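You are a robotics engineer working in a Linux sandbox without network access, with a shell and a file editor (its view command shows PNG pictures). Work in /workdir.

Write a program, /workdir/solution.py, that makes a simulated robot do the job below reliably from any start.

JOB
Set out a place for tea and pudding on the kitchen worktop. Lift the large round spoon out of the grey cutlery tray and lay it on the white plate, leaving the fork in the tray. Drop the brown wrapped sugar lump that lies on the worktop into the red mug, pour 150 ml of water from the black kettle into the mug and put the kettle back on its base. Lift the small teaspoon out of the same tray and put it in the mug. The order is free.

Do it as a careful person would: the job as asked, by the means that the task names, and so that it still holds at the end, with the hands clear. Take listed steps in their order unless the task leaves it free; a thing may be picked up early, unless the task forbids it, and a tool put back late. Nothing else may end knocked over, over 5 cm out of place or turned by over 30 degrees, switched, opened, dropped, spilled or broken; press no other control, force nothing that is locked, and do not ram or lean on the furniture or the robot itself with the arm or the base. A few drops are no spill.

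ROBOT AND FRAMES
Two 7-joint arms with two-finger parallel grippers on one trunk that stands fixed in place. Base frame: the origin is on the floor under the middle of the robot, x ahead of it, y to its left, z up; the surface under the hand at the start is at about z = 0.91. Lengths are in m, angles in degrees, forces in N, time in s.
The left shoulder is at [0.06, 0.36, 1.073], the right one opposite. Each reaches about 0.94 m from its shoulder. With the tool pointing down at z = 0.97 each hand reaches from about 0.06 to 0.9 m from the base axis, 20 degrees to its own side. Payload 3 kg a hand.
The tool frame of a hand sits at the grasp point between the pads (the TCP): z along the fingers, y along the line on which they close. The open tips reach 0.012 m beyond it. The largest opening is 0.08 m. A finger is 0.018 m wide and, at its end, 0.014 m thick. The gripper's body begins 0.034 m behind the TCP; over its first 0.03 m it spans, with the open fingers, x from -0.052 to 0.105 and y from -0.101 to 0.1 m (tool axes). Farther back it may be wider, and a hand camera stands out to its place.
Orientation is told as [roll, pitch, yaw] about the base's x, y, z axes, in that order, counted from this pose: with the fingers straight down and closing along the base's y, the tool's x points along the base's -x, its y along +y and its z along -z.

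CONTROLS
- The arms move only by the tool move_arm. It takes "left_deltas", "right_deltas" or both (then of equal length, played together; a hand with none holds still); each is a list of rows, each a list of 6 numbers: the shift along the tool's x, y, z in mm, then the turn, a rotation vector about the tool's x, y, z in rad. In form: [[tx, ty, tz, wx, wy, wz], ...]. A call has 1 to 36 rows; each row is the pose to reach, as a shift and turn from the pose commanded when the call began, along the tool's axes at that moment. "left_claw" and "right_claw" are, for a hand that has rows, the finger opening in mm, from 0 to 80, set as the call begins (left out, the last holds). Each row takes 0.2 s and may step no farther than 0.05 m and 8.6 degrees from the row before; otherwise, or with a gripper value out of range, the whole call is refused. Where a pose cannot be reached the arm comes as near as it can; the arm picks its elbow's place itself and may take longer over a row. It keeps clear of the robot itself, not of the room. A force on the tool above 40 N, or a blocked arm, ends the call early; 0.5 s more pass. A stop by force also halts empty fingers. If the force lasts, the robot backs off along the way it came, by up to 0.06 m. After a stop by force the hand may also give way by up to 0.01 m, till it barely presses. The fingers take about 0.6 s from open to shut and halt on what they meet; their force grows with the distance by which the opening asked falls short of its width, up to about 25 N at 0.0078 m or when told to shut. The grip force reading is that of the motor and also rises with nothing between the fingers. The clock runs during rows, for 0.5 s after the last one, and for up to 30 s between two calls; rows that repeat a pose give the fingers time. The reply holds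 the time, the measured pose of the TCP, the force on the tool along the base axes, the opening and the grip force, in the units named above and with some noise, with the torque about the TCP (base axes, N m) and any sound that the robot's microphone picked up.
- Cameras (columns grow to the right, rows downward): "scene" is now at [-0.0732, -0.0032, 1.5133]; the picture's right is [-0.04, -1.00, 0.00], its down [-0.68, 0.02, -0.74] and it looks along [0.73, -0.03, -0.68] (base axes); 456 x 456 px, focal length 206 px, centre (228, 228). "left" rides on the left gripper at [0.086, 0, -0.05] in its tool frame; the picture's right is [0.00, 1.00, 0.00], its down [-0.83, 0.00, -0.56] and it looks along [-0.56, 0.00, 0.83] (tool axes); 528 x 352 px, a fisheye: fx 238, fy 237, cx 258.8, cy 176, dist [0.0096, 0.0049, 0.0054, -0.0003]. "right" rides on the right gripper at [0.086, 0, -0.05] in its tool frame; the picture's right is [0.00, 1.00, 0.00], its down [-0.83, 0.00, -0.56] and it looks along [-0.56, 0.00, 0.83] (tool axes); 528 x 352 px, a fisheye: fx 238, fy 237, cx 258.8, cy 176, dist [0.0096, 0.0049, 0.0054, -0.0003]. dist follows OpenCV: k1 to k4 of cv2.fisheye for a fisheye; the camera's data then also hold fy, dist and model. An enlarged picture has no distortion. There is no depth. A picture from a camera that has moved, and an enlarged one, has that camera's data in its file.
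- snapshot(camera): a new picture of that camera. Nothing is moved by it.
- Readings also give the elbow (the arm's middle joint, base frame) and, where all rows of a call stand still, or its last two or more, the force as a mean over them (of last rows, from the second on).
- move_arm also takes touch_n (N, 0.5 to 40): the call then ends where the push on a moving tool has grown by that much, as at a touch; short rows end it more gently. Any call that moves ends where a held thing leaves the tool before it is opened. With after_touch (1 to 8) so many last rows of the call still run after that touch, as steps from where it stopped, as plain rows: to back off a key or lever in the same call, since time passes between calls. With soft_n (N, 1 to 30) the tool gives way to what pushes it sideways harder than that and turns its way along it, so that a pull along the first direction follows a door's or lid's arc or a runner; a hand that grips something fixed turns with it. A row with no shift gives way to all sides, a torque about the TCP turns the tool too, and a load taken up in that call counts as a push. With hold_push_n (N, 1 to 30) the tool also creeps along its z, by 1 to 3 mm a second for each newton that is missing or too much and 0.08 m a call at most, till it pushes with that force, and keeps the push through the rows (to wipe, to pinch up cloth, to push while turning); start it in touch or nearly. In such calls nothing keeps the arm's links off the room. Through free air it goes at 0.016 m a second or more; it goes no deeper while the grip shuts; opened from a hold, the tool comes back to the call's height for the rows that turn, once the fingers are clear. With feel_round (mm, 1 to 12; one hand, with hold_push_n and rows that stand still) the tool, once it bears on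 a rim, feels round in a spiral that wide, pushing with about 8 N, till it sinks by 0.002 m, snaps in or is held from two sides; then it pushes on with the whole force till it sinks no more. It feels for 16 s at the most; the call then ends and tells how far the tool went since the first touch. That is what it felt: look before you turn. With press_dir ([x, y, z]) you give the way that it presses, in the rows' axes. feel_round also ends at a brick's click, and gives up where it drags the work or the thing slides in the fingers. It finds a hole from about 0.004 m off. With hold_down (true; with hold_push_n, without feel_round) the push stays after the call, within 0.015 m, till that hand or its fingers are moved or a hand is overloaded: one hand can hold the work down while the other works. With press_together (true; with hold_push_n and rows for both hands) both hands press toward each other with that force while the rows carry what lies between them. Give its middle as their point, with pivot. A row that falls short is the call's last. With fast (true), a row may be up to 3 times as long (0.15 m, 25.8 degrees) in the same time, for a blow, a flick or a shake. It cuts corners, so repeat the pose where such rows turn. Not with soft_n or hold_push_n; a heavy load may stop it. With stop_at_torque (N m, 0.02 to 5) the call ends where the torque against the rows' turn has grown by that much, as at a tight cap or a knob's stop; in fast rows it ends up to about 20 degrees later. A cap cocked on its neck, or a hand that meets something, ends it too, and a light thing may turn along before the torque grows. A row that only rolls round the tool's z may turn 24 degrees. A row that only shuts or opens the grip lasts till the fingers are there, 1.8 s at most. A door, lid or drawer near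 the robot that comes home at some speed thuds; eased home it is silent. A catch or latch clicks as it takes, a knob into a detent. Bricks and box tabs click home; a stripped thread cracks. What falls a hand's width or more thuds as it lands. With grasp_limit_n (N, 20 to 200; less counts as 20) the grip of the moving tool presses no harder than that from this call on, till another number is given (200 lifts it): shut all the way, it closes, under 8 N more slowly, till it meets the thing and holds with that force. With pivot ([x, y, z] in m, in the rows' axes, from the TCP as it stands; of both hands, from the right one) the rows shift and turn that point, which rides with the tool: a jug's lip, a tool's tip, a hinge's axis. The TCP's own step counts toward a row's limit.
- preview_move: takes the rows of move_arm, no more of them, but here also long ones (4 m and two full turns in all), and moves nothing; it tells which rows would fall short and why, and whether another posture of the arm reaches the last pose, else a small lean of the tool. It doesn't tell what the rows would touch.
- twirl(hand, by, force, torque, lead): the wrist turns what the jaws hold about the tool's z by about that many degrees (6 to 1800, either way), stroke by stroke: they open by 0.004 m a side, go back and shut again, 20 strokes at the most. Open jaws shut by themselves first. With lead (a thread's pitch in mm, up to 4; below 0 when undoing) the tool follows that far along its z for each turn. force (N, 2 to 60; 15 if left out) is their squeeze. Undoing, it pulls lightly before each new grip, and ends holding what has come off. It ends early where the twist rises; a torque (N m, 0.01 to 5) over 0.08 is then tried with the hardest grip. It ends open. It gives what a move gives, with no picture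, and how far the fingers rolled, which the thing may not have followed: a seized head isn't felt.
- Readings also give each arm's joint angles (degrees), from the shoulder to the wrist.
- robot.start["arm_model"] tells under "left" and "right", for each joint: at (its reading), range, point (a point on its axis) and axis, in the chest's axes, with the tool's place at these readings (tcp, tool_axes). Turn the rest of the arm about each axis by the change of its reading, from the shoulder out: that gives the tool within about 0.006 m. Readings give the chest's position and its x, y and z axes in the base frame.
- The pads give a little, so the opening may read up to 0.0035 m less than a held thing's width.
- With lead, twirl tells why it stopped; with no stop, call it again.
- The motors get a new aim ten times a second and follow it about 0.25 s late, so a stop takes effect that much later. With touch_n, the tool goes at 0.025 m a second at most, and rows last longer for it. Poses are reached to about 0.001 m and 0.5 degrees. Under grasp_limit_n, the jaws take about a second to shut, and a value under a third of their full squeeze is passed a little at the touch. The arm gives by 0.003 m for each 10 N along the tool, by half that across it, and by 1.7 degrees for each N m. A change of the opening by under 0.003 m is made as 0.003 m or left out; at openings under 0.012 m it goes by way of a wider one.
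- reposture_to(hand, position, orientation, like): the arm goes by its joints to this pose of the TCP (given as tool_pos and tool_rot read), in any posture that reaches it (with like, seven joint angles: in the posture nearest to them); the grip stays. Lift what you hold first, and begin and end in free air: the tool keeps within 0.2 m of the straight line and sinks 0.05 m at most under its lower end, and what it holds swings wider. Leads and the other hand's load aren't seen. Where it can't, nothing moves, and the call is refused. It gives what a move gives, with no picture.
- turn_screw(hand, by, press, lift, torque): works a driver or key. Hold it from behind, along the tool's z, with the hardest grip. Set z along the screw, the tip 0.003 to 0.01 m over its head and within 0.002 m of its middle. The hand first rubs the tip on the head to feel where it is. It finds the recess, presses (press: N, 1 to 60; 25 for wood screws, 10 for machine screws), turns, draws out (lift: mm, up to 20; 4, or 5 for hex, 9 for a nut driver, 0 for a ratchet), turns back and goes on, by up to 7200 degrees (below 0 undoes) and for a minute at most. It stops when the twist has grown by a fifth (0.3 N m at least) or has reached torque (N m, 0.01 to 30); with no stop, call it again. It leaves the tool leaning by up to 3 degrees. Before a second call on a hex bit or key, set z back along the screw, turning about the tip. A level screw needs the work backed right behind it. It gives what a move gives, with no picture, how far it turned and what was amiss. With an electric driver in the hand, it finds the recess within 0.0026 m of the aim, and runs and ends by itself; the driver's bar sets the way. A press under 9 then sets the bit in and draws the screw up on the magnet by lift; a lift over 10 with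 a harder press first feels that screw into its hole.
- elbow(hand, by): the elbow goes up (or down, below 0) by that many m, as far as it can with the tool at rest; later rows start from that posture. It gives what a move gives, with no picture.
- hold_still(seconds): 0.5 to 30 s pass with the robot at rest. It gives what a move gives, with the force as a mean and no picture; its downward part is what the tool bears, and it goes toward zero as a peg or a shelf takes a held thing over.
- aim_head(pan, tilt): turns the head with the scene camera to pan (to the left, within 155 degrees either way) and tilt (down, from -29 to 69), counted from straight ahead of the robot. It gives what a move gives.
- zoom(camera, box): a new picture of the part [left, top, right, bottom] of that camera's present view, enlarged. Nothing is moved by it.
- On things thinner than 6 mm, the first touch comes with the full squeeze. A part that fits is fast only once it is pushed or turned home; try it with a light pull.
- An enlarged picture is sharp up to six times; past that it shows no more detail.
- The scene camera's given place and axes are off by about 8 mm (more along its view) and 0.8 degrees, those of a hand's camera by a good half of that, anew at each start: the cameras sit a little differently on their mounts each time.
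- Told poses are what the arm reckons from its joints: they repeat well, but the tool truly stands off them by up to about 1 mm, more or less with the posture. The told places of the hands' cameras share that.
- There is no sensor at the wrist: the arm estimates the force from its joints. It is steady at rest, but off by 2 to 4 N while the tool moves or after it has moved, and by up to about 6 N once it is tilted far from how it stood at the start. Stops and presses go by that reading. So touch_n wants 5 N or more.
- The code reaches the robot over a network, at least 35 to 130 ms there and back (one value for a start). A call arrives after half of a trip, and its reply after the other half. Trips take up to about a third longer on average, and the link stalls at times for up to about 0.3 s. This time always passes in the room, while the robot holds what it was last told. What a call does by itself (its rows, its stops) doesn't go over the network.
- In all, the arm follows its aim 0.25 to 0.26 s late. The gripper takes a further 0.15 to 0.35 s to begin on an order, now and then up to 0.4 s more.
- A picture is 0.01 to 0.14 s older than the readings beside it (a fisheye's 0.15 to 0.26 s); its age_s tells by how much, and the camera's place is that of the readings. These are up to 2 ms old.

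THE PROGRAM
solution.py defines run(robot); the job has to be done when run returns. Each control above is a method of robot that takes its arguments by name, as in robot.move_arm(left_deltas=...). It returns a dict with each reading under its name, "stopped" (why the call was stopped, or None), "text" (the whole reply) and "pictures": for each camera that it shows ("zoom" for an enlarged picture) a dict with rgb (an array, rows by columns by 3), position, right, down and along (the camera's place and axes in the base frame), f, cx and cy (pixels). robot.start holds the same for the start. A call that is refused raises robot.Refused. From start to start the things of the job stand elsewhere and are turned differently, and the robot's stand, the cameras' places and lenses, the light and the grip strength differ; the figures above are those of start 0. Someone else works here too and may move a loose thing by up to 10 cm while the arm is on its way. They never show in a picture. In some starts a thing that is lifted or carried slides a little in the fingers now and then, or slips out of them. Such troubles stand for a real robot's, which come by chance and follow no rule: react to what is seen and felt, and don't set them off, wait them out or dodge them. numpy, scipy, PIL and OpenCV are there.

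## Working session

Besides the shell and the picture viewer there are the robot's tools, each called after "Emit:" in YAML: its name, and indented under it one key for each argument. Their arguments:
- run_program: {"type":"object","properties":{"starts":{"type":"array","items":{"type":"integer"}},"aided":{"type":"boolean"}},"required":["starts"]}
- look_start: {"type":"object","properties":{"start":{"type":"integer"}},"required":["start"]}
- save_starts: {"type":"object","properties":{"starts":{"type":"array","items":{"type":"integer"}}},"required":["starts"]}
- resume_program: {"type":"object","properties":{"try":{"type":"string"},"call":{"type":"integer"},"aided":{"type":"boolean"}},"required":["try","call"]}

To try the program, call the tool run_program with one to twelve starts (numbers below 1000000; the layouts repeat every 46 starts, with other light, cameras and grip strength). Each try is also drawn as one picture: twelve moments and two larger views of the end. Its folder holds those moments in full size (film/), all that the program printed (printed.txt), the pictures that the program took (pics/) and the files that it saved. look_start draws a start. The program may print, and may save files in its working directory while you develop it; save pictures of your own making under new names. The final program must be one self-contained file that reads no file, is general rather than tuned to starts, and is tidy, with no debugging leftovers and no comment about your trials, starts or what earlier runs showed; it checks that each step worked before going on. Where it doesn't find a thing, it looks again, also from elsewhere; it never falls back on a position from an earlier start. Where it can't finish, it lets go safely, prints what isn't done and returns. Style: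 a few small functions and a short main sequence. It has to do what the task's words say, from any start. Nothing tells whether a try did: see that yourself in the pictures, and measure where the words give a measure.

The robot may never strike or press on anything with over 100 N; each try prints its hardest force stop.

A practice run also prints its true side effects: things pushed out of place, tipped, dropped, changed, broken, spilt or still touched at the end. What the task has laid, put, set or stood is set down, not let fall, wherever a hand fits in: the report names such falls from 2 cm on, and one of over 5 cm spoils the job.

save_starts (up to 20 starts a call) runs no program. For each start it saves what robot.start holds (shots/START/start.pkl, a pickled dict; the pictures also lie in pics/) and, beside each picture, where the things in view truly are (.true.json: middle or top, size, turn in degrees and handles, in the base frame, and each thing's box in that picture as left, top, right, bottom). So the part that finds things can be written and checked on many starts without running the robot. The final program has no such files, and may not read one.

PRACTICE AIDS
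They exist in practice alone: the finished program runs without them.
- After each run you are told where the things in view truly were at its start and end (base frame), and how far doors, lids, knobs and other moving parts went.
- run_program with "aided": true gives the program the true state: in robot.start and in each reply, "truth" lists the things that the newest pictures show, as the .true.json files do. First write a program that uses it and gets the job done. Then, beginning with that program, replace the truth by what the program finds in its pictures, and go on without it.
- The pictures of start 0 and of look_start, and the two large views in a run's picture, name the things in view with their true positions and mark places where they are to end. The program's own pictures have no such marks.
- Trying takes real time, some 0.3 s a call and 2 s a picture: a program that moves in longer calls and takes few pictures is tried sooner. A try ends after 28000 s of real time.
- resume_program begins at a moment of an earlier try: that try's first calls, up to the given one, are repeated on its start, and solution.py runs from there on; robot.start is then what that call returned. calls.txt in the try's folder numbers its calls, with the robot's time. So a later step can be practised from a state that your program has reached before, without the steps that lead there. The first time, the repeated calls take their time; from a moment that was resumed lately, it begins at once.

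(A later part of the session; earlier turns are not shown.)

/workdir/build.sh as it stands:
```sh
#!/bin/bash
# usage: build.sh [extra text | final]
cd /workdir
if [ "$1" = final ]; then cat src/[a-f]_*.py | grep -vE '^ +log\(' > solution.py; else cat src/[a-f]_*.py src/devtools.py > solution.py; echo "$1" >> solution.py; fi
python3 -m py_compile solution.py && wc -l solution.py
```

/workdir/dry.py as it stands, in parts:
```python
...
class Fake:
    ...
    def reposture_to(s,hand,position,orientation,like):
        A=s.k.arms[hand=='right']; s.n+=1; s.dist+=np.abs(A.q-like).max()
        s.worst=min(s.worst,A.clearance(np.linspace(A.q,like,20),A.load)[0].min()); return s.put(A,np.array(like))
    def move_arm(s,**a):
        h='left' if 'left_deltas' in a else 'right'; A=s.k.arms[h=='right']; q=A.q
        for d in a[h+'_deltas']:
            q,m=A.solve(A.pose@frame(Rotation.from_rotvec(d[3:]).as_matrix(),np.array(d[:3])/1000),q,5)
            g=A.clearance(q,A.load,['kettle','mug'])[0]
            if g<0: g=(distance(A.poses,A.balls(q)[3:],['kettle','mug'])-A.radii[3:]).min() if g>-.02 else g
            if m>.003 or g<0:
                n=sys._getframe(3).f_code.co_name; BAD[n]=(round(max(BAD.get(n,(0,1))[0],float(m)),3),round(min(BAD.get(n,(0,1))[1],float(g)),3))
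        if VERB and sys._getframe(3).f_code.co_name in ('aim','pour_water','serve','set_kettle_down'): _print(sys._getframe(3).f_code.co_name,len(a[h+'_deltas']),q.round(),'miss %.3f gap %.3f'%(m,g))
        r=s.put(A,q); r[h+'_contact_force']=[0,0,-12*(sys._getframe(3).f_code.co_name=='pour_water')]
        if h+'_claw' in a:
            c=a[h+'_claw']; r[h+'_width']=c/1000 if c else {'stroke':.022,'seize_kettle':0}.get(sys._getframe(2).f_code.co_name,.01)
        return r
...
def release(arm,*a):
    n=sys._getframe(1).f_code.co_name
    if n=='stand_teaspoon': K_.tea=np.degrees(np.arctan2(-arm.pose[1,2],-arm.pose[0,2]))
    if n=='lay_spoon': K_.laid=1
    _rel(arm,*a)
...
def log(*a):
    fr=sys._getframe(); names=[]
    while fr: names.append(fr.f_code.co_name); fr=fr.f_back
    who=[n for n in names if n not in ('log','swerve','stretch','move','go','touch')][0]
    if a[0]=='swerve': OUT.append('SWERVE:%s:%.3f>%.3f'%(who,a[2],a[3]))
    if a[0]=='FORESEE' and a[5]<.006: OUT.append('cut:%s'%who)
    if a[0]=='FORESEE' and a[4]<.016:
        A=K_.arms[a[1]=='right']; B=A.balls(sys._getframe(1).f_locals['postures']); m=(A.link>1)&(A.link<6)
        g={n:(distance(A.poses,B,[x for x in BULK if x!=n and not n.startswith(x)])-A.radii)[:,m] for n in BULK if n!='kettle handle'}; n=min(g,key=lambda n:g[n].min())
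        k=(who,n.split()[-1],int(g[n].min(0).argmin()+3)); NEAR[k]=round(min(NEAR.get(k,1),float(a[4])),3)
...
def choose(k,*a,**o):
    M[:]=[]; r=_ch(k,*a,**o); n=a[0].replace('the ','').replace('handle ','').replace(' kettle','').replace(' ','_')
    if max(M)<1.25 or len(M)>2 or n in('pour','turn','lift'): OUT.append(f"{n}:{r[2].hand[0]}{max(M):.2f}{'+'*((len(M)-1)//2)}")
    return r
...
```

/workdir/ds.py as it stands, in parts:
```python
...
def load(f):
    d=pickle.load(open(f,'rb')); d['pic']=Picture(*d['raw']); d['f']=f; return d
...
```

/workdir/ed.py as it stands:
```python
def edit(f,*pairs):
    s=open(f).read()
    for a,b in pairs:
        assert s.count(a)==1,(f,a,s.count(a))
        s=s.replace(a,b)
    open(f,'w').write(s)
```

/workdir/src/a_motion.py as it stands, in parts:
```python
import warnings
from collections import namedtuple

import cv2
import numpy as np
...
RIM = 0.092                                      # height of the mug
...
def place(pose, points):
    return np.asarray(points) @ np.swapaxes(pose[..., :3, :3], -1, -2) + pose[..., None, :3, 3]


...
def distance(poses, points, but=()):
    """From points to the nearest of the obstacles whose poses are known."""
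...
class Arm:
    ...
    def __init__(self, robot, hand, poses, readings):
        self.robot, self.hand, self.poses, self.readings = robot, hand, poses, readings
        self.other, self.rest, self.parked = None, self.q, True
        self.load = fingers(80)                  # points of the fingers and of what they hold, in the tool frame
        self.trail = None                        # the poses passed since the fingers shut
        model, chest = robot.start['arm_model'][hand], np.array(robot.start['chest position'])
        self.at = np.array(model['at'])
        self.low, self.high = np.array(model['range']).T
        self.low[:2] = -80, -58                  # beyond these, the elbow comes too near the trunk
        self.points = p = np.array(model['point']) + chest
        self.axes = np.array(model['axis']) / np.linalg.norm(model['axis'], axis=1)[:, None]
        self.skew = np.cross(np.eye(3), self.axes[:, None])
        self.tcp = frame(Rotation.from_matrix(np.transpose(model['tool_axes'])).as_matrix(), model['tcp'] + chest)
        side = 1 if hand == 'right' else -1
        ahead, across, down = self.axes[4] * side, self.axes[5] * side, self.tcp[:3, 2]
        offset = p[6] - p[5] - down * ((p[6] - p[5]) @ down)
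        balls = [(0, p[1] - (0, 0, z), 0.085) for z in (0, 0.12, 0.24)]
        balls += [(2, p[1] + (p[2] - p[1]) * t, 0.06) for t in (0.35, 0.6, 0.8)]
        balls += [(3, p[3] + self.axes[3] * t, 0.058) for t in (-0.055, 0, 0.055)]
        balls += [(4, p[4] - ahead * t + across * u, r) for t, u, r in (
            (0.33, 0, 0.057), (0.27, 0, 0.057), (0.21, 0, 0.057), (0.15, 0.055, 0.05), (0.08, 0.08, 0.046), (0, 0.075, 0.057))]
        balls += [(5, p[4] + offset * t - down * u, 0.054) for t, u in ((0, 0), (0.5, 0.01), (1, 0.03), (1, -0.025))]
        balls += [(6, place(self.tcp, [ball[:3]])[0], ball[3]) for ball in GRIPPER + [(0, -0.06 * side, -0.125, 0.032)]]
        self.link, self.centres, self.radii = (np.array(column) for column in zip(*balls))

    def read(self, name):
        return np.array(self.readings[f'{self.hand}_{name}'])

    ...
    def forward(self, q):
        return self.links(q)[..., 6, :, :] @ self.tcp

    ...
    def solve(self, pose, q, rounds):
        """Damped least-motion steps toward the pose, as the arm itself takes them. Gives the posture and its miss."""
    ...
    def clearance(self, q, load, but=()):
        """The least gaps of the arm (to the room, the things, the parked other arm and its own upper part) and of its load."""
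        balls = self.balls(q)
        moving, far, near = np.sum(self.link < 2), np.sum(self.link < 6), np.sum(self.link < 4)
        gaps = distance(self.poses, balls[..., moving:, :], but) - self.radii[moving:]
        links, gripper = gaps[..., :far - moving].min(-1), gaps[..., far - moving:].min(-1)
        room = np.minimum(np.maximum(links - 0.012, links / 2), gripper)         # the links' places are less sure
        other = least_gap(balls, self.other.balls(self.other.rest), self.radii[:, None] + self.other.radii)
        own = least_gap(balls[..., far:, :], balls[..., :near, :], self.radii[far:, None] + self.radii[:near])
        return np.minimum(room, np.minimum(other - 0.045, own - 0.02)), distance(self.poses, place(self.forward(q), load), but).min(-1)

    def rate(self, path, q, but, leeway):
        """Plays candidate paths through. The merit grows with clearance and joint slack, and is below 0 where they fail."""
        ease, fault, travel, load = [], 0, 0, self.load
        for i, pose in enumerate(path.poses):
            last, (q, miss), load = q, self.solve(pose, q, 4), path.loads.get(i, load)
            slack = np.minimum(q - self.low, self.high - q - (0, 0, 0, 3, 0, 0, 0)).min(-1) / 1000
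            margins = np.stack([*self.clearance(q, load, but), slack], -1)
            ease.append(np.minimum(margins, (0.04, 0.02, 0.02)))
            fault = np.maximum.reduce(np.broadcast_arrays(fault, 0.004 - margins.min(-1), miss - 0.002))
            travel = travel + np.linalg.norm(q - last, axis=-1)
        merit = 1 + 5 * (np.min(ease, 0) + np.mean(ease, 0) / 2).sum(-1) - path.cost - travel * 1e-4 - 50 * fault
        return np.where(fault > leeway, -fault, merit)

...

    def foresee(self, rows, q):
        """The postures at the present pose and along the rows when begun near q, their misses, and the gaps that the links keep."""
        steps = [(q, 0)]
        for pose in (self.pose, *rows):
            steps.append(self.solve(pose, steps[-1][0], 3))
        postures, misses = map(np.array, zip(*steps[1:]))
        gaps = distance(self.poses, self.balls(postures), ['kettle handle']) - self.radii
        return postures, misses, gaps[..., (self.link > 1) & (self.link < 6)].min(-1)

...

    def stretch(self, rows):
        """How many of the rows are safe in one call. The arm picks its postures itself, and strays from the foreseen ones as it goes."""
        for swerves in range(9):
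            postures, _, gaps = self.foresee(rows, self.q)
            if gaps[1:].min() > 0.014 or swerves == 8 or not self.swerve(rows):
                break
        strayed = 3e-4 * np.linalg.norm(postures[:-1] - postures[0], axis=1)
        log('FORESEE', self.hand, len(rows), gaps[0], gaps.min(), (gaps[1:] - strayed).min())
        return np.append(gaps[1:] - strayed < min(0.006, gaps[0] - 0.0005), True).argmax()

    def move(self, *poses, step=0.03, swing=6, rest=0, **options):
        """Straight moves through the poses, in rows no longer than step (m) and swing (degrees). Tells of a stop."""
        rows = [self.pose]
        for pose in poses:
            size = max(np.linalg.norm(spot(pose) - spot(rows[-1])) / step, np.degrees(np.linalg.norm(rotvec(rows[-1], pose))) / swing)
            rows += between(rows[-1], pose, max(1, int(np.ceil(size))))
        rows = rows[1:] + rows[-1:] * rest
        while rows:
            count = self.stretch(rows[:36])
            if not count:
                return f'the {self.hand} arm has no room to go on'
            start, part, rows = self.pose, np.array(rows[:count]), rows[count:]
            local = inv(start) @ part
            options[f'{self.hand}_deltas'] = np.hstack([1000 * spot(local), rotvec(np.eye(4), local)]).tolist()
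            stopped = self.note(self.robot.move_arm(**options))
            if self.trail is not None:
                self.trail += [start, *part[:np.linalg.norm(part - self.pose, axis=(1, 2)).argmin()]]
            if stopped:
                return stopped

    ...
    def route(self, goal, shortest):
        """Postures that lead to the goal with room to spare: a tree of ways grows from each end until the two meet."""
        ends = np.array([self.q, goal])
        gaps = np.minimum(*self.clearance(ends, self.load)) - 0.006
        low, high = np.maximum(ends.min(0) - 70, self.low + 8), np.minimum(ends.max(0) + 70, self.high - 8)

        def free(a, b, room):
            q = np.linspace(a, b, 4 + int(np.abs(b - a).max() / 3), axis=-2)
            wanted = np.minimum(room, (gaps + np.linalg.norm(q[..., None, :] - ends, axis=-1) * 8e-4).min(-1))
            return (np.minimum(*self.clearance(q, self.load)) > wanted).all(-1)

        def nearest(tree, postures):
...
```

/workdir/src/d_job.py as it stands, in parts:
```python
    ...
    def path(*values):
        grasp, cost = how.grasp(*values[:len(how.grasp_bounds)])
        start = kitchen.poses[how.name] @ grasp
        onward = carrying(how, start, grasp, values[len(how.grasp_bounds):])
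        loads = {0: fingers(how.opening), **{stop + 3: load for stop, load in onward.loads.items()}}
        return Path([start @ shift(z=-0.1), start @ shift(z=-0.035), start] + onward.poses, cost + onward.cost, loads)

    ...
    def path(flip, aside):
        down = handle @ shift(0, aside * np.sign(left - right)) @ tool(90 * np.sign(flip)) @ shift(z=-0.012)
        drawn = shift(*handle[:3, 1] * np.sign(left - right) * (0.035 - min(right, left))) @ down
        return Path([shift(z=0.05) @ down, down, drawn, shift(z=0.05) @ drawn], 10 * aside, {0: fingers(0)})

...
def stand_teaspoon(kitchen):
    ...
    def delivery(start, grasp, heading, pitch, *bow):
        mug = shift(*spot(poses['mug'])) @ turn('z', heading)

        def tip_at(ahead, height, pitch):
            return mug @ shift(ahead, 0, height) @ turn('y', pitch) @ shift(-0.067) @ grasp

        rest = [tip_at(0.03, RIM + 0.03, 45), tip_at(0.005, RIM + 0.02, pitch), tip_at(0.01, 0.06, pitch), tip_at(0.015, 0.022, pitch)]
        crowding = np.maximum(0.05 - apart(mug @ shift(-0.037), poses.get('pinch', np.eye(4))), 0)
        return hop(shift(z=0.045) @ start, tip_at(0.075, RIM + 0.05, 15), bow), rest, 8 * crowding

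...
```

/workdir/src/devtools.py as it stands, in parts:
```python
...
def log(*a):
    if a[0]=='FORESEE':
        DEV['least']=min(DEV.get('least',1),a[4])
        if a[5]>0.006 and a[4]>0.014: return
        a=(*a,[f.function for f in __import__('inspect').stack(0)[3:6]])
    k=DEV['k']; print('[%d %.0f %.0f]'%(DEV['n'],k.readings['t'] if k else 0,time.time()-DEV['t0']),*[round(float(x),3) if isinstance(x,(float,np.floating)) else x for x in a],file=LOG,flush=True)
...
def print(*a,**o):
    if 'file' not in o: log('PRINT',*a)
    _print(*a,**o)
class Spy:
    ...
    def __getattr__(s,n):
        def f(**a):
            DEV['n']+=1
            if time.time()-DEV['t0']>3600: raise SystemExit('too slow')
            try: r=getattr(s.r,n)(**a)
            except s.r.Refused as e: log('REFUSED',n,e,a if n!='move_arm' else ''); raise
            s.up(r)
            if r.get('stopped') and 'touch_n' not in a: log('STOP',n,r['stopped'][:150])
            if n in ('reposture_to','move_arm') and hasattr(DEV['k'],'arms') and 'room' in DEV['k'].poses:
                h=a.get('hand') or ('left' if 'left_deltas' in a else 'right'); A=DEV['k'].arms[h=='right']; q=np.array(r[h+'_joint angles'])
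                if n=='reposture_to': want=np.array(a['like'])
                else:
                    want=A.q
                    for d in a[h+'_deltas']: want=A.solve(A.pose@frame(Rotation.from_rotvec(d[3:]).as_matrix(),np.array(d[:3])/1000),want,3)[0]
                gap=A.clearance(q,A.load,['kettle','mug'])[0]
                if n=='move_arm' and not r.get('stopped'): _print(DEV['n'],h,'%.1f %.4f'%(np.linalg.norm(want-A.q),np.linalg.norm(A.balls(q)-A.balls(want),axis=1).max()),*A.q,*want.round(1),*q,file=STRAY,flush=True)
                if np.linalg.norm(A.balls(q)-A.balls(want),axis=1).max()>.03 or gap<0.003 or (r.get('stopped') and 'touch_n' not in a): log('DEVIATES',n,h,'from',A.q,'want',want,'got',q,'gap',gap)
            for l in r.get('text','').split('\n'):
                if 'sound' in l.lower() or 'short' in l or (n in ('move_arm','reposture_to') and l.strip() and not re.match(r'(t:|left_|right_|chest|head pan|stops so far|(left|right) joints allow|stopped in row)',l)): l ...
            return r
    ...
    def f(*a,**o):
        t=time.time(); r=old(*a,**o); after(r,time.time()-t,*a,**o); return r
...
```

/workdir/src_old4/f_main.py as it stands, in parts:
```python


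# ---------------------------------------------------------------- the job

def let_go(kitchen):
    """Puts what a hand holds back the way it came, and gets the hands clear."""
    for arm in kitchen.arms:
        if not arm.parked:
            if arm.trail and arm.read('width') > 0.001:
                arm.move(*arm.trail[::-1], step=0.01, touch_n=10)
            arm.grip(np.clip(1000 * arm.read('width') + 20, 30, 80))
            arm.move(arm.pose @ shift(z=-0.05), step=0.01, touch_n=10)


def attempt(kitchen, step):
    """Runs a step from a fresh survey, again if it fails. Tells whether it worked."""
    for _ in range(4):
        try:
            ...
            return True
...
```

```bash
cd /workdir && cp -r src src_old7 && cat > /tmp/e1.py <<'EOF'
from ed import edit
s=open('src/a_motion.py').read()
a=s.index('    def foresee(self, rows, q):'); b=s.index('    def move(self, *poses')
s=s[:a]+'''    def stretch(self, rows):
        """How many of the rows are safe in one call. The arm picks its postures itself, and strays from the foreseen ones as it goes."""
        postures = np.array(list(accumulate(rows, lambda q, pose: self.solve(pose, q, 3)[0], initial=self.q)))
        gaps = self.clearance(postures, self.load, ['kettle handle'])[0]
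        strayed = 2.5e-4 * np.linalg.norm(postures[:-1] - postures[0], axis=1)
        log('FORESEE', self.hand, len(rows), gaps[0], gaps.min(), (gaps[1:] - strayed).min())
        return np.append(gaps[1:] - strayed < min(0.002, gaps[0] - 0.0005), True).argmax()

'''+s[b:]
open('src/a_motion.py','w').write(s)
edit('src/a_motion.py',
('from collections import namedtuple\n','from collections import namedtuple\nfrom itertools import accumulate\n'),
('(0, 0.075, 0.057))]','(0, 0.08, 0.061))]'),
('''        """The least gaps of the arm (to the room, the things, the parked other arm and its own upper part) and of its load."""''',
 '''        """The least gaps of the links to the obstacles, of the whole arm to these and to the robot, and of the load."""'''),
('''        links, gripper = gaps[..., :far - moving].min(-1), gaps[..., far - moving:].min(-1)
        room = np.minimum(np.maximum(links - 0.012, links / 2), gripper)         # the links' places are less sure
''',''),
('''        return np.minimum(room, np.minimum(other - 0.045, own - 0.02)), distance(self.poses, place(self.forward(q), load), but).min(-1)
''','''        return np.stack([gaps[..., :far - moving].min(-1), np.min([gaps.min(-1), other - 0.045, own - 0.02], 0),
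                         distance(self.poses, place(self.forward(q), load), but).min(-1)])
'''),
('''            ease.append(np.minimum(margins, (0.04, 0.02, 0.02)))''','''            ease.append(np.minimum(margins, (0.02, 0.04, 0.02, 0.02)) - 0.02 * np.array([1, 0, 0, 0]))'''),
('gaps = np.minimum(*self.clearance(ends, self.load)) - 0.006','gaps = self.clearance(ends, self.load).min(0) - 0.006'),
('return (np.minimum(*self.clearance(q, self.load)) > wanted).all(-1)','return (self.clearance(q, self.load).min(0) > wanted).all(-1)'),
)
edit('src/a_motion.py',
('''            ease.append(np.minimum(margins, (0.02, 0.04, 0.02, 0.02)) - 0.02 * np.array([1, 0, 0, 0]))''',
 '''            ease.append(np.minimum(margins, (0.02, 0.04, 0.02, 0.02)) * (10, 5, 5, 5))'''),
('merit = 1 + 5 * (np.min(ease, 0) + np.mean(ease, 0) / 2).sum(-1) - path.cost','merit = 0.7 + (np.min(ease, 0) + np.mean(ease, 0) / 2).sum(-1) - path.cost'),
)
edit('src/d_job.py',
('''        rest = [tip_at(0.03, RIM + 0.03, 45), tip_at(0.005, RIM + 0.02, pitch), tip_at(0.01, 0.06, pitch), tip_at(0.015, 0.022, pitch)]
''','''        rest = [tip_at(0.02, RIM + 0.02, 30), tip_at(0.01, RIM + 0.005, 45), tip_at(0.008, RIM - 0.012, 58),
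                tip_at(0.01, 0.06, pitch), tip_at(0.015, 0.022, pitch)]
'''))
edit('src/devtools.py',("gap=A.clearance(q,A.load,['kettle','mug'])[0]","gap=A.clearance(q,A.load,['kettle','mug'])[1]"))
edit('dry.py',("A.load)[0].min()); return","A.load)[1].min()); return"),("g=A.clearance(q,A.load,['kettle','mug'])[0]","g=A.clearance(q,A.load,['kettle','mug'])[1]"),("a[5]<.006","a[5]<.002"))
EOF
PYTHONPATH=. python3 /tmp/e1.py && sed -n '/def clearance/,/def plan/p' src/a_motion.py && cat tst.py | head -40
```

```text
    def clearance(self, q, load, but=()):
        """The least gaps of the links to the obstacles, of the whole arm to these and to the robot, and of the load."""
        balls = self.balls(q)
        moving, far, near = np.sum(self.link < 2), np.sum(self.link < 6), np.sum(self.link < 4)
        gaps = distance(self.poses, balls[..., moving:, :], but) - self.radii[moving:]
        other = least_gap(balls, self.other.balls(self.other.rest), self.radii[:, None] + self.other.radii)
        own = least_gap(balls[..., far:, :], balls[..., :near, :], self.radii[far:, None] + self.radii[:near])
        return np.stack([gaps[..., :far - moving].min(-1), np.min([gaps.min(-1), other - 0.045, own - 0.02], 0),
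                         distance(self.poses, place(self.forward(q), load), but).min(-1)])

    def rate(self, path, q, but, leeway):
        """Plays candidate paths through. The merit grows with clearance and joint slack, and is below 0 where they fail."""
        ease, fault, travel, load = [], 0, 0, self.load
        for i, pose in enumerate(path.poses):
            last, (q, miss), load = q, self.solve(pose, q, 4), path.loads.get(i, load)
            slack = np.minimum(q - self.low, self.high - q - (0, 0, 0, 3, 0, 0, 0)).min(-1) / 1000
            margins = np.stack([*self.clearance(q, load, but), slack], -1)
            ease.append(np.minimum(margins, (0.02, 0.04, 0.02, 0.02)) * (10, 5, 5, 5))
            fault = np.maximum.reduce(np.broadcast_arrays(fault, 0.004 - margins.min(-1), miss - 0.002))
            travel = travel + np.linalg.norm(q - last, axis=-1)
        merit = 0.7 + (np.min(ease, 0) + np.mean(ease, 0) / 2).sum(-1) - path.cost - travel * 1e-4 - 50 * fault
        return np.where(fault > leeway, -fault, merit)

    def plan(self, path, bounds=(), onward=False, but=(), effort=1):
import geo, types, time, numpy as np
from layouts import truth
import study
for f in ('a_motion','b_vision','c_kitchen','d_job','e_kettle'): exec(open(f'src/{f}.py').read())
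np.set_printoptions(suppress=True,precision=3,linewidth=220)
def setup(s,park=False):
    st=geo.start(s); o,K=geo.kframe(s); K=frame(K,o); robot=types.SimpleNamespace(start=st); sp={'room':K@shift(.18,-.374),'head':np.eye(4)}; rd=dict(st)
    L,R=Arm(robot,'left',sp,rd),Arm(robot,'right',sp,rd); L.other,R.other=R,L
    if park:
        T=truth(s); at=lambda n,z=TOP:shift(*T[n]['centre'][:2],z)@turn('z',T[n]['yaw'])
        sp.update(mug=shift(*study.mugof(s)[:2],TOP)@turn('z',T['mug']['yaw']),sugar=at('wrapped sugar lump'),plate=at('side plate'),tray=K@shift(-.26,.315,TOP),spoon=K@shift(-.26,.26,.914),teaspoon=K@shift(-.26,.35,.914),kettle=K@shift(z=SEAT)@turn('z',-78),base=K@shift(z=SEAT))
        for A in (L,R):
            A.go=lambda *a,**o:None; A.travel=lambda q,A=A: rd.update({f'{A.hand}_joint angles':q}); A.clear_out()
    return L,R,K
def fake(s):
    L,R,K=setup(s,True); k=Kitchen.__new__(Kitchen); k.arms=[L,R]; k.poses=L.poses; k.readings=L.readings; k.find=lambda *a:None; k.K=K
    return k
```

```bash
cd /workdir && export OMP_NUM_THREADS=1 OPENBLAS_NUM_THREADS=1 && ./build.sh '' && timeout 560 python3 dry.py "[45,9]" 2>&1 | cut -c1-1500
```

```text
1480 solution.py
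goal [-0.515  0.038  0.91 ] off 0.152 45 mug:r1.03++ pour:l1.40 turn:l1.30 turn:l1.40 turn:l1.55 lift:l1.44 sugar:l1.00++ teaspoon:l1.22 <<no arm can handle the mug>> <<not done: return mug>>  {('take', 'mug', 14): 0.013, ('bring', 'mug', 14): 0.013} | yaw 4 legs 131 5060 worst 0.022 241s route 1 max 0.1
goal [-0.549  0.237  0.91 ] off 0.012 9 pour:r1.29 turn:r1.12++ turn:r1.47 lift:r1.39 sugar:r1.22 teaspoon:r1.18++ mug:r1.20  {('pour', 'cupboards', 17): 0.013} | yaw -5 legs 96 3891 worst 0.020 77s route 2 max 0.2
```

```bash
cd /workdir && export OMP_NUM_THREADS=1 OPENBLAS_NUM_THREADS=1 && sed -i 's|    M\[:\]=\[\]; r=_ch(k,\*a,\*\*o); n=|    M[:]=[]\n    try: r=_ch(k,*a,**o)\n    except Failed:\n        if VERB: _print("FAIL",a[0],np.round(M,3),flush=True)\n        raise\n    if VERB and "view" not in a[0]: _print(a[0],r[2].hand,np.round(M,2),r[0].round(3),r[1].round(),{n:(spot(inv(k.poses["room"])@k.poses[n]).round(3),heading_of(inv(k.poses["room"])@k.poses[n]).round()) for n in ("mug","pinch","handle") if n in k.poses},flush=True)\n    n=|' dry.py && sed -i 's/for _ in range(8):\n        safely/XX/' dry.py && VERB=1 timeout 560 python3 dry.py "[45,45]" "[(fetch_mug,mug_at_goal),(stand_teaspoon,teaspoon_in_mug),(return_mug,mug_at_goal)]" 2>&1 | cut -c1-420
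```

```text
handle the mug right [1.   0.89 0.99 1.03 0.99 0.88] [137.823  39.237   0.118  89.347   0.003  -0.035   0.029] [ 20.  46.  10.  59. -45.  54.  68.] {'mug': (array([-0.515,  0.038,  0.91 ]), np.float64(66.0))}
carry the mug on right [1.37] [128.57    0.      0.01    0.013] [ 21.  72.   9.  26. -41.  57.  58.] {'mug': (array([-0.515,  0.038,  0.91 ]), np.float64(66.0))}
handle the teaspoon left [ 1.25 -0.12] [  -0.04    -0.       1.873 -173.962   72.26     0.113   -0.017    0.06 ] [  36.  -33.  -51.  148.  -31.   57. -127.] {'mug': (array([-0.525,  0.19 ,  0.908]), np.float64(66.0)), 'pinch': (array([-0.56 ,  0.175,  0.992]), np.float64(114.0))}
carry the teaspoon on left [1.4] [-173.098   75.282    0.111   -0.081    0.023] [  45.  -17.  -65.  153.  -28.   36. -131.] {'mug': (array([-0.525,  0.19 ,  0.908]), np.float64(66.0)), 'pinch': (array([-0.56 ,  0.175,  0.992]), np.float64(114.0))}
FAIL handle the mug [-0.03  -0.029 -0.026 -0.03  -0.029 -0.028]
FAIL handle the mug [-0.027 -0.028 -0.026 -0.03  -0.024 -0.028]
FAIL handle the mug [-0.029 -0.032 -0.027 -0.031 -0.017 -0.028]
FAIL handle the mug [-0.017 -0.031 -0.023 -0.028 -0.022 -0.028]
FAIL handle the mug [-0.028 -0.033 -0.026 -0.029 -0.023 -0.03 ]
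FAIL handle the mug [-0.019 -0.031 -0.023 -0.029 -0.021 -0.03 ]
FAIL handle the mug [-0.025 -0.03  -0.021 -0.028 -0.021 -0.031]
FAIL handle the mug [-0.018 -0.033 -0.027 -0.028 -0.024 -0.028]
goal [-0.515  0.038  0.91 ] off 0.152 45 mug:r1.03++ <<no arm can handle the mug>> <<not done: return mug>>   | yaw 4 legs 81 2886 worst 0.027 184s route 1 max 0.1
handle the mug right [0.8  1.04 0.9  1.01 0.95 1.05] [132.213  43.536   0.609  22.454   0.005   0.005  -0.034] [ 33.  47.  -9.  60. -37.  52.  73.] {'mug': (array([-0.515,  0.038,  0.91 ]), np.float64(66.0))}
carry the mug on right [1.42] [13.319  0.    -0.035  0.031] [ 27.  70.  -8.  30. -32.  56.  65.] {'mug': (array([-0.515,  0.038,  0.91 ]), np.float64(66.0))}
handle the teaspoon left [ 1.16 -0.13  1.23 -0.13] [ -0.034  -0.      3.866 180.     70.831   0.05   -0.099   0.019] [  15.  -25.  -31.  150.  -19.   50. -137.] {'mug': (array([-0.525,  0.19 ,  0.908]), np.float64(66.0)), 'pinch': (array([-0.56 ,  0.178,  0.992]), np.float64(108.0))}
carry the teaspoon on left [1.41] [-176.264   73.608    0.025   -0.093    0.014] [  18.  -10.  -36.  154.  -15.   31. -141.] {'mug': (array([-0.525,  0.19 ,  0.908]), np.float64(66.0)), 'pinch': (array([-0.56 ,  0.178,  0.992]), np.float64(108.0))}
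FAIL handle the mug [-0.022 -0.029 -0.023 -0.032 -0.022 -0.031]
FAIL handle the mug [-0.025 -0.029 -0.018 -0.029 -0.016 -0.029]
FAIL handle the mug [-0.025 -0.029 -0.022 -0.029 -0.022 -0.032]
FAIL handle the mug [-0.023 -0.031 -0.02  -0.028 -0.022 -0.028]
FAIL handle the mug [-0.026 -0.029 -0.021 -0.03  -0.022 -0.032]
FAIL handle the mug [-0.021 -0.029 -0.022 -0.031 -0.022 -0.028]
FAIL handle the mug [-0.018 -0.032 -0.023 -0.029 -0.021 -0.032]
FAIL handle the mug [-0.025 -0.032 -0.021 -0.031 -0.025 -0.03 ]
goal [-0.515  0.038  0.91 ] off 0.152 45 mug:r1.05++ teaspoon:l1.23+ <<no arm can handle the mug>> <<not done: return mug>>   | yaw -1 legs 82 3176 worst 0.036 189s route 1 max 0.1
```

```bash
cd /workdir && for d in runs/055*; do echo $d; grep -E "carry the teaspoon|\] rim|sees mug" $d/log.txt | grep -A2 "carry the teaspoon" | cut -c1-170 | tail -3; python3 - <<EOF
import glob,pickle,numpy as np
fs=sorted(glob.glob('$d/d*.pkl'),key=lambda f:int(f.split('/d')[-1].split('_')[0]))
P=pickle.load(open(fs[-1],'rb'))['poses']
h=lambda p:round(float(np.degrees(np.arctan2(p[1,0],p[0,0]))))
print({n:h(P[n]) for n in ('mug','handle','room') if n in P})
EOF
done
```

```text
runs/055_start12
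[324 680 1437] choose carry the teaspoon on right [1.27] [46.46, 70.0, -0.06, -0.03, 0.01] 1s
[345 725 1476] sees mug True [0.75] err [2.  1.1 0. ] rot [0. 0. 0.]
[345 725 1476] rim 0.0 2.0 190
{'mug': 42, 'handle': -130, 'room': 0}
runs/055_start263
[249 465 1045] choose carry the teaspoon on right [1.53] [-51.92, 70.41, 0.0, -0.03, 0.01] 2s
[260 489 1076] sees mug True [0.7] err [ 1.  -2.8  0. ] rot [ 0.   0.  -0.2]
[260 489 1076] rim 0.0 1.671 214
{'mug': -98, 'handle': 132, 'room': 0}
runs/055_start31
[518 1078 1876] choose carry the teaspoon on right [1.13, 1.13, 1.14] [2.95, 77.8, 0.01, 0.01, 0.02] 6s
[550 1139 1935] sees mug True [0.72] err [-0.4 -1.7  0. ] rot [0.  0.  0.1]
[550 1139 1935] rim 0.0 1.933 170
{'mug': 25, 'handle': -171, 'room': 0}
runs/055_start36
[267 548 1195] choose carry the teaspoon on right [1.46] [-8.28, 82.06, 0.02, 0.08, 0.02] 2s
[281 579 1228] sees mug True [0.7] err [-1.9 -1.3  0. ] rot [0.  0.  0.2]
[281 579 1228] rim 0.0 1.992 336
{'mug': -171, 'handle': 165, 'room': 0}
runs/055_start41
[282 516 1051] choose carry the teaspoon on left [1.44] [103.02, 70.0, 0.02, -0.06, 0.0] 3s
[296 550 1090] sees mug True [0.72] err [-0.6  1.5  0. ] rot [ 0.   0.  -0.1]
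[296 550 1090] rim 0.0 2.0 310
{'mug': -32, 'handle': -80, 'room': -1}
runs/055_start43
[287 545 1093] choose carry the teaspoon on left [1.53] [79.18, 73.29, -0.01, -0.07, 0.02] 2s
[303 581 1130] sees mug True [0.72] err [3.6 0.6 0. ] rot [0. 0. 0.]
[303 581 1130] rim 0.0 1.876 234
{'mug': 24, 'handle': -102, 'room': 0}
runs/055_start44
[289 580 1155] choose carry the teaspoon on left [1.47] [-179.98, 70.0, 0.02, -0.08, 0.04] 2s
[305 619 1195] sees mug True [0.75] err [2.2 1.  0. ] rot [0.  0.  0.6]
[305 619 1195] rim 0.0 2.0 230
{'mug': 128, 'handle': -4, 'room': 0}
runs/055_start45
{'mug': 103, 'room': 45}
```

```bash
cd /workdir && export OMP_NUM_THREADS=1 OPENBLAS_NUM_THREADS=1 && sed -i 's/np.arctan2(-arm.pose\[1,2\],-arm.pose\[0,2\])/np.arctan2(arm.pose[1,2],arm.pose[0,2])/' dry.py && (nohup python3 dry.py "[45,31,12,33,42,36,41,43,44,27,35,37,38,39,40]" > mine/dry13.txt 2>&1 &) ; sleep 1
```

```text
(no output)
```

Emit:
run_program:
  starts: [45,9,31,263,12,33,42,36]
  aided: true

```text
start 45: the program ran to its end; ended at 1118 s after 493 calls; force stops 0; side effects: none; picture: runs/056_start45/film.png
truly, at the start (base frame, m): spoon middle [0.548, 0.442, 0.917], turned 45.0 degrees; side plate middle [0.69, 0.239, 0.921], turned 128.0 degrees; wrapped sugar lump middle [0.923, 0.122, 0.916], turned -83.0 degrees; mug middle [0.909, -0.014, 0.956], turned 111.0 degrees; kettle middle [0.94, 0.426, 1.03], turned -33.0 degrees; teaspoon middle [0.484, 0.505, 0.917], turned 45.0 degrees; spoon tray middle [0.509, 0.481, 0.925], turned 135.0 degrees; fork middle [0.449, 0.541, 0.917], turned 45.0 degrees; dishwasher rinse key middle [0.335, 0.44, 0.835], slid to -0.0 (shut 0.0, open 0.003)
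truly, at the end (base frame, m): spoon middle [0.677, 0.244, 0.934], turned -58.0 degrees; side plate middle [0.69, 0.239, 0.921], turned 128.0 degrees; wrapped sugar lump middle [0.923, 0.122, 0.916], turned -83.0 degrees; mug middle [0.907, -0.002, 0.956], turned 102.0 degrees; kettle middle [0.91, 0.415, 1.03], turned -97.0 degrees; kettle base top [0.916, 0.442, 0.927], turned 45.0 degrees; teaspoon middle [0.924, -0.028, 0.973], turned 157.0 degrees; fork middle [0.449, 0.541, 0.917], turned 45.0 degrees; tap lever middle [0.423, 0.883, 1.064], turned to -0.0 degrees (shut 0.0, open 28.0); spoon tray middle [0.509, 0.481, 0.925], turned 135.0 degrees
truly, parts that move: dishwasher rinse key slides from 0 (shut) to 3 (open) mm: -0 at the start, -0 to -0 on the way, -0 at the end; dishwasher quick key slides from 0 (shut) to 3 (open) mm: -0 at the start, -0 to -0 on the way, -0 at the end; dishwasher start key slides from 0 (shut) to 3 (open) mm: -0 at the start, -0 to -0 on the way, -0 at the end; tap lever turns from 0 (shut) to 28 (open) degrees: -0 at the start, -0 to -0 on the way, -0 at the end; cutlery drawer slides from 0 (shut) to 420 (open) mm: 0 at the start, 0 to 0 on the way, 0 at the end; kettle switch turns from 0 (shut) to 14 (open) degrees: 0 at the start, 0 to 0 on the way, 0 at the end; portion drawer slides from 0 (shut) to 420 (open) mm: 0 at the start, 0 to 0 on the way, 0 at the end; kettle lid turns from 0 (shut) to 82 (open) degrees: -0 at the start, -0 to 0.1 on the way, -0 at the end
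the mug has not come along
no arm can handle the sugar
no arm can handle the sugar
no arm can handle the sugar
no arm can handle the sugar
no arm can handle the sugar
no arm can handle the sugar
no arm can handle the sugar
no arm can handle the sugar
not done: drop sugar

start 9: the program ran to its end; ended at 717 s after 374 calls; force stops 0; side effects: none; picture: runs/056_start9/film.png
truly, at the start (base frame, m): spoon middle [0.45, -0.025, 0.917], turned 0.0 degrees; side plate middle [0.373, -0.199, 0.921], turned 94.0 degrees; wrapped sugar lump middle [0.524, -0.612, 0.916], turned 96.0 degrees; mug middle [0.356, -0.409, 0.956], turned 40.0 degrees; kettle middle [0.716, -0.314, 1.03], turned -78.0 degrees; teaspoon middle [0.45, 0.065, 0.917], turned 0.0 degrees; kettle lid middle [0.711, -0.289, 1.136], turned to -0.0 degrees (shut 0.0, open 82.0); spoon tray middle [0.45, 0.03, 0.925], turned 90.0 degrees; fork middle [0.45, 0.115, 0.917], turned 0.0 degrees; kettle switch middle [0.63, -0.357, 0.948], turned to 0.0 degrees (shut 0.0, open 14.0); kettle base middle [0.71, -0.285, 0.921], turned -78.0 degrees
truly, at the end (base frame, m): spoon middle [0.376, -0.182, 0.933], turned -119.0 degrees; side plate middle [0.373, -0.199, 0.921], turned 94.0 degrees; mug middle [0.357, -0.413, 0.956], turned 37.0 degrees; kettle middle [0.682, -0.267, 1.03], turned 150.0 degrees; kettle base top [0.71, -0.285, 0.927], turned 0.0 degrees; teaspoon middle [0.333, -0.422, 0.97], turned -18.0 degrees; tap lever middle [0.673, 0.376, 1.064], turned to -0.0 degrees (shut 0.0, open 28.0); dish cloth middle [0.658, 0.455, 0.997], its own corners [[0.683, 0.42, 0.944], [0.648, 0.506, 0.957], [0.629, 0.501, 0.958], [0.661, 0.414, 0.945]], 20% lying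 open
truly, parts that move: kettle lid turns from 0 (shut) to 82 (open) degrees: -0 at the start, -0 to -0 on the way, -0 at the end; kettle switch turns from 0 (shut) to 14 (open) degrees: 0 at the start, 0 to 0 on the way, 0 at the end; tap lever turns from 0 (shut) to 28 (open) degrees: -0 at the start, -0 to -0 on the way, -0 at the end; cutlery drawer slides from 0 (shut) to 420 (open) mm: 0 at the start, 0 to 0 on the way, 0 at the end; portion drawer slides from 0 (shut) to 420 (open) mm: 0 at the start, 0 to 0 on the way, 0 at the end; dishwasher start key slides from 0 (shut) to 3 (open) mm: -0 at the start, -0 to -0 on the way, -0 at the end; dishwasher rinse key slides from 0 (shut) to 3 (open) mm: -0 at the start, -0 to -0 on the way, -0 at the end; dishwasher quick key slides from 0 (shut) to 3 (open) mm: -0 at the start, -0 to -0 on the way, -0 at the end

start 31: the program ran to its end; ended at 1034 s after 512 calls; force stops 0; side effects: none; picture: runs/056_start31/film.png
truly, at the start (base frame, m): spoon middle [0.4, 0.025, 0.917], turned 0.0 degrees; side plate middle [0.371, -0.214, 0.921], turned -165.0 degrees; wrapped sugar lump middle [0.543, -0.412, 0.916], turned 16.0 degrees; mug middle [0.487, -0.553, 0.956], turned 21.0 degrees; kettle middle [0.666, -0.264, 1.03], turned -78.0 degrees; teaspoon middle [0.4, 0.115, 0.917], turned 0.0 degrees; kettle lid middle [0.661, -0.239, 1.136], turned to -0.0 degrees (shut 0.0, open 82.0); spoon tray middle [0.4, 0.08, 0.925], turned 90.0 degrees
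truly, at the end (base frame, m): spoon middle [0.371, -0.208, 0.934], turned -91.0 degrees; side plate middle [0.371, -0.214, 0.921], turned -166.0 degrees; mug middle [0.486, -0.553, 0.956], turned 11.0 degrees; kettle middle [0.642, -0.215, 1.03], turned 124.0 degrees; teaspoon middle [0.473, -0.566, 0.971], turned 128.0 degrees; tap lever middle [0.623, 0.426, 1.064], turned to -0.0 degrees (shut 0.0, open 28.0); kettle lid middle [0.657, -0.236, 1.136], turned to -0.0 degrees (shut 0.0, open 82.0); dish cloth middle [0.608, 0.505, 0.997], its own corners [[0.633, 0.47, 0.944], [0.598, 0.556, 0.957], [0.579, 0.551, 0.958], [0.611, 0.464, 0.945]], 20% lying open
truly, parts that move: kettle lid turns from 0 (shut) to 82 (open) degrees: -0 at the start, -0 to -0 on the way, -0 at the end; glass cupboard door turns from 0 (shut) to 95 (open) degrees: 0 at the start, 0 to 0 on the way, 0 at the end; tap lever turns from 0 (shut) to 28 (open) degrees: -0 at the start, -0 to -0 on the way, -0 at the end; kettle switch turns from 0 (shut) to 14 (open) degrees: 0 at the start, 0 to 0 on the way, 0 at the end; cutlery drawer slides from 0 (shut) to 420 (open) mm: 0 at the start, 0 to 0 on the way, 0 at the end; portion drawer slides from 0 (shut) to 420 (open) mm: 0 at the start, 0 to 0 on the way, 0 at the end; dishwasher start key slides from 0 (shut) to 3 (open) mm: -0 at the start, -0 to -0 on the way, -0 at the end; plate cupboard door turns from 0 (shut) to 95 (open) degrees: 0 at the start, 0 to 0 on the way, 0 at the end
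stopped in row 36 (left hand): the held thing left the tool; the commanded pose is now the measured one
the fingers missed the spoon

start 263: the program ran to its end; ended at 630 s after 349 calls; force stops 0; side effects: none; picture: runs/056_start263/film.png
truly, at the start (base frame, m): spoon middle [0.55, 0.175, 0.917], turned 0.0 degrees; side plate middle [0.574, -0.031, 0.921], turned 174.0 degrees; wrapped sugar lump middle [0.428, -0.262, 0.916], turned 179.0 degrees; mug middle [0.657, -0.323, 0.956], turned -100.0 degrees; kettle middle [0.816, -0.114, 1.03], turned -78.0 degrees; teaspoon middle [0.55, 0.265, 0.917], turned 0.0 degrees; spoon tray middle [0.55, 0.23, 0.925], turned 90.0 degrees; fork middle [0.55, 0.315, 0.917], turned 0.0 degrees; kettle lid middle [0.811, -0.089, 1.136], turned to -0.0 degrees (shut 0.0, open 82.0)
truly, at the end (base frame, m): spoon middle [0.575, -0.018, 0.933], turned -88.0 degrees; side plate middle [0.574, -0.031, 0.921], turned 174.0 degrees; mug middle [0.657, -0.325, 0.956], turned -99.0 degrees; kettle middle [0.786, -0.061, 1.03], turned 134.0 degrees; teaspoon middle [0.644, -0.309, 0.974], turned 18.0 degrees
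truly, parts that move: kettle lid turns from 0 (shut) to 82 (open) degrees: -0 at the start, -0 to -0 on the way, -0 at the end; kettle switch turns from 0 (shut) to 14 (open) degrees: 0 at the start, 0 to 0 on the way, 0 at the end; cutlery drawer slides from 0 (shut) to 420 (open) mm: 0 at the start, 0 to 0 on the way, 0 at the end; portion drawer slides from 0 (shut) to 420 (open) mm: 0 at the start, 0 to 0 on the way, 0 at the end; dishwasher start key slides from 0 (shut) to 3 (open) mm: -0 at the start, -0 to -0 on the way, -0 at the end; dishwasher rinse key slides from 0 (shut) to 3 (open) mm: -0 at the start, -0 to -0 on the way, -0 at the end; tap lever turns from 0 (shut) to 28 (open) degrees: -0 at the start, -0 to -0 on the way, -0 at the end; dishwasher quick key slides from 0 (shut) to 3 (open) mm: -0 at the start, -0 to -0 on the way, -0 at the end
the fingers missed the sugar

start 12: the program ran to its end; ended at 804 s after 445 calls; force stops 0; side effects: none; picture: runs/056_start12/film.png
truly, at the start (base frame, m): spoon middle [0.4, 0.125, 0.917], turned 0.0 degrees; side plate middle [0.311, -0.089, 0.921], turned -8.0 degrees; wrapped sugar lump middle [0.371, -0.448, 0.916], turned 84.0 degrees; mug middle [0.418, -0.273, 0.956], turned 32.0 degrees; kettle middle [0.666, -0.164, 1.03], turned -78.0 degrees; teaspoon middle [0.4, 0.215, 0.917], turned 0.0 degrees; kettle lid middle [0.661, -0.139, 1.136], turned to -0.0 degrees (shut 0.0, open 82.0); spoon tray middle [0.4, 0.18, 0.925], turned 90.0 degrees
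truly, at the end (base frame, m): spoon middle [0.303, -0.101, 0.933], turned 65.0 degrees; side plate middle [0.311, -0.089, 0.921], turned -8.0 degrees; mug middle [0.411, -0.272, 0.956], turned 32.0 degrees; kettle middle [0.632, -0.12, 1.03], turned 157.0 degrees; teaspoon middle [0.389, -0.302, 0.977], turned 71.0 degrees; kettle lid middle [0.656, -0.13, 1.136], turned to -0.0 degrees (shut 0.0, open 82.0); tap lever middle [0.623, 0.526, 1.064], turned to -0.0 degrees (shut 0.0, open 28.0); dish cloth middle [0.608, 0.605, 0.997], its own corners [[0.633, 0.57, 0.944], [0.598, 0.656, 0.957], [0.579, 0.651, 0.958], [0.611, 0.564, 0.945]], 20% lying open
truly, parts that move: kettle lid turns from 0 (shut) to 82 (open) degrees: -0 at the start, -0 to -0 on the way, -0 at the end; tap lever turns from 0 (shut) to 28 (open) degrees: -0 at the start, -0 to -0 on the way, -0 at the end; kettle switch turns from 0 (shut) to 14 (open) degrees: 0 at the start, 0 to 0 on the way, 0 at the end; cutlery drawer slides from 0 (shut) to 420 (open) mm: 0 at the start, 0 to 0 on the way, 0 at the end; portion drawer slides from 0 (shut) to 420 (open) mm: 0 at the start, 0 to 0 on the way, 0 at the end; glass cupboard door turns from 0 (shut) to 95 (open) degrees: 0 at the start, 0 to 0 on the way, 0 at the end; fridge door turns from 0 (shut) to 105 (open) degrees: 0 at the start, 0 to 0 on the way, 0 at the end; dishwasher door turns from 0 (shut) to 89 (open) degrees: 0 at the start, 0 to 0 on the way, 0 at the end
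stopped in row 7 (right hand): the held thing left the tool; the commanded pose is now the measured one

start 33: the program ran to its end; ended at 652 s after 357 calls; force stops 0; side effects: none; picture: runs/056_start33/film.png
truly, at the start (base frame, m): spoon middle [0.55, 0.175, 0.917], turned 0.0 degrees; side plate middle [0.574, -0.031, 0.921], turned 174.0 degrees; wrapped sugar lump middle [0.428, -0.262, 0.916], turned 179.0 degrees; mug middle [0.657, -0.323, 0.956], turned -100.0 degrees; kettle middle [0.816, -0.114, 1.03], turned -78.0 degrees; teaspoon middle [0.55, 0.265, 0.917], turned 0.0 degrees; kettle lid middle [0.811, -0.089, 1.136], turned to -0.0 degrees (shut 0.0, open 82.0); spoon tray middle [0.55, 0.23, 0.925], turned 90.0 degrees; kettle switch middle [0.73, -0.157, 0.948], turned to 0.0 degrees (shut 0.0, open 14.0); fork middle [0.55, 0.315, 0.917], turned 0.0 degrees
truly, at the end (base frame, m): spoon middle [0.568, -0.023, 0.934], turned -96.0 degrees; side plate middle [0.574, -0.031, 0.921], turned 174.0 degrees; mug middle [0.658, -0.324, 0.956], turned -96.0 degrees; kettle middle [0.785, -0.064, 1.03], turned 144.0 degrees; teaspoon middle [0.652, -0.303, 0.971], turned -23.0 degrees
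truly, parts that move: kettle lid turns from 0 (shut) to 82 (open) degrees: -0 at the start, -0 to -0 on the way, -0 at the end; kettle switch turns from 0 (shut) to 14 (open) degrees: 0 at the start, 0 to 0 on the way, 0 at the end; cutlery drawer slides from 0 (shut) to 420 (open) mm: 0 at the start, 0 to 0 on the way, 0 at the end; portion drawer slides from 0 (shut) to 420 (open) mm: 0 at the start, 0 to 0 on the way, 0 at the end; dishwasher start key slides from 0 (shut) to 3 (open) mm: -0 at the start, -0 to -0 on the way, -0 at the end; dishwasher eco key slides from 0 (shut) to 3 (open) mm: -0 at the start, -0 to -0 on the way, -0 at the end; dishwasher quick key slides from 0 (shut) to 3 (open) mm: -0 at the start, -0 to -0 on the way, -0 at the end; dishwasher power key slides from 0 (shut) to 3 (open) mm: -0 at the start, -0 to -0 on the way, -0 at the end
the mug has been moved

start 42: the program ran to its end; ended at 882 s after 491 calls; force stops 2, the hardest at 40 N; side effects: none; picture: runs/056_start42/film.png
truly, at the start (base frame, m): spoon middle [0.45, 0.075, 0.917], turned 0.0 degrees; side plate middle [0.452, -0.156, 0.921], turned 146.0 degrees; wrapped sugar lump middle [0.606, -0.397, 0.916], turned -161.0 degrees; mug middle [0.42, -0.514, 0.956], turned -168.0 degrees; kettle middle [0.716, -0.214, 1.03], turned -78.0 degrees; teaspoon middle [0.45, 0.165, 0.917], turned 0.0 degrees; kettle lid middle [0.711, -0.189, 1.136], turned to -0.0 degrees (shut 0.0, open 82.0); spoon tray middle [0.45, 0.13, 0.925], turned 90.0 degrees; kettle switch middle [0.63, -0.257, 0.948], turned to 0.0 degrees (shut 0.0, open 14.0)
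truly, at the end (base frame, m): spoon middle [0.453, -0.144, 0.934], turned -93.0 degrees; side plate middle [0.452, -0.156, 0.921], turned 146.0 degrees; mug middle [0.419, -0.504, 0.956], turned -168.0 degrees; kettle middle [0.687, -0.161, 1.03], turned 132.0 degrees; kettle base top [0.71, -0.185, 0.927], turned 0.0 degrees; teaspoon middle [0.458, -0.486, 0.989], turned -120.0 degrees; tap lever middle [0.673, 0.476, 1.064], turned to -0.0 degrees (shut 0.0, open 28.0); dish cloth middle [0.658, 0.555, 0.997], its own corners [[0.683, 0.52, 0.944], [0.648, 0.606, 0.957], [0.629, 0.601, 0.958], [0.661, 0.514, 0.945]], 20% lying open; kettle lid middle [0.704, -0.18, 1.136], turned to -0.0 degrees (shut 0.0, open 82.0)
truly, parts that move: kettle lid turns from 0 (shut) to 82 (open) degrees: -0 at the start, -0 to -0 on the way, -0 at the end; kettle switch turns from 0 (shut) to 14 (open) degrees: 0 at the start, 0 to 0 on the way, 0 at the end; tap lever turns from 0 (shut) to 28 (open) degrees: -0 at the start, -0 to -0 on the way, -0 at the end; cutlery drawer slides from 0 (shut) to 420 (open) mm: 0 at the start, 0 to 0 on the way, 0 at the end; portion drawer slides from 0 (shut) to 420 (open) mm: 0 at the start, 0 to 0 on the way, 0 at the end; fridge door turns from 0 (shut) to 105 (open) degrees: 0 at the start, 0 to 0 on the way, 0 at the end; dishwasher rinse key slides from 0 (shut) to 3 (open) mm: -0 at the start, -0 to -0 on the way, -0 at the end; dishwasher start key slides from 0 (shut) to 3 (open) mm: -0 at the start, -0 to -0 on the way, -0 at the end
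the fingers missed the teaspoon
stopped in row 4 (left hand): the held thing left the tool; the commanded pose is now the measured one

start 36: the program ran to its end; ended at 789 s after 407 calls; force stops 0; side effects: none; picture: runs/056_start36/film.png
truly, at the start (base frame, m): spoon middle [0.55, -0.025, 0.917], turned 0.0 degrees; side plate middle [0.528, -0.247, 0.921], turned -3.0 degrees; wrapped sugar lump middle [0.507, -0.482, 0.916], turned 42.0 degrees; mug middle [0.565, -0.622, 0.956], turned -172.0 degrees; kettle middle [0.816, -0.314, 1.03], turned -78.0 degrees; teaspoon middle [0.55, 0.065, 0.917], turned 0.0 degrees; kettle lid middle [0.811, -0.289, 1.136], turned to -0.0 degrees (shut 0.0, open 82.0); kettle switch middle [0.73, -0.357, 0.948], turned to 0.0 degrees (shut 0.0, open 14.0); spoon tray middle [0.55, 0.03, 0.925], turned 90.0 degrees
truly, at the end (base frame, m): spoon middle [0.532, -0.24, 0.934], turned -98.0 degrees; side plate middle [0.528, -0.247, 0.921], turned -3.0 degrees; mug middle [0.564, -0.608, 0.956], turned -175.0 degrees; kettle middle [0.795, -0.266, 1.03], turned 126.0 degrees
truly, parts that move: kettle lid turns from 0 (shut) to 82 (open) degrees: -0 at the start, -0 to -0 on the way, -0 at the end; kettle switch turns from 0 (shut) to 14 (open) degrees: 0 at the start, 0 to 0 on the way, 0 at the end; cutlery drawer slides from 0 (shut) to 420 (open) mm: 0 at the start, 0 to 0 on the way, 0 at the end; portion drawer slides from 0 (shut) to 420 (open) mm: 0 at the start, 0 to 0 on the way, 0 at the end; dishwasher start key slides from 0 (shut) to 3 (open) mm: -0 at the start, -0 to -0 on the way, -0 at the end; dishwasher rinse key slides from 0 (shut) to 3 (open) mm: -0 at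 the start, -0 to -0 on the way, -0 at the end; dishwasher quick key slides from 0 (shut) to 3 (open) mm: -0 at the start, -0 to -0 on the way, -0 at the end; dishwasher eco key slides from 0 (shut) to 3 (open) mm: -0 at the start, -0 to -0 on the way, -0 at the end
the teaspoon has been moved
```

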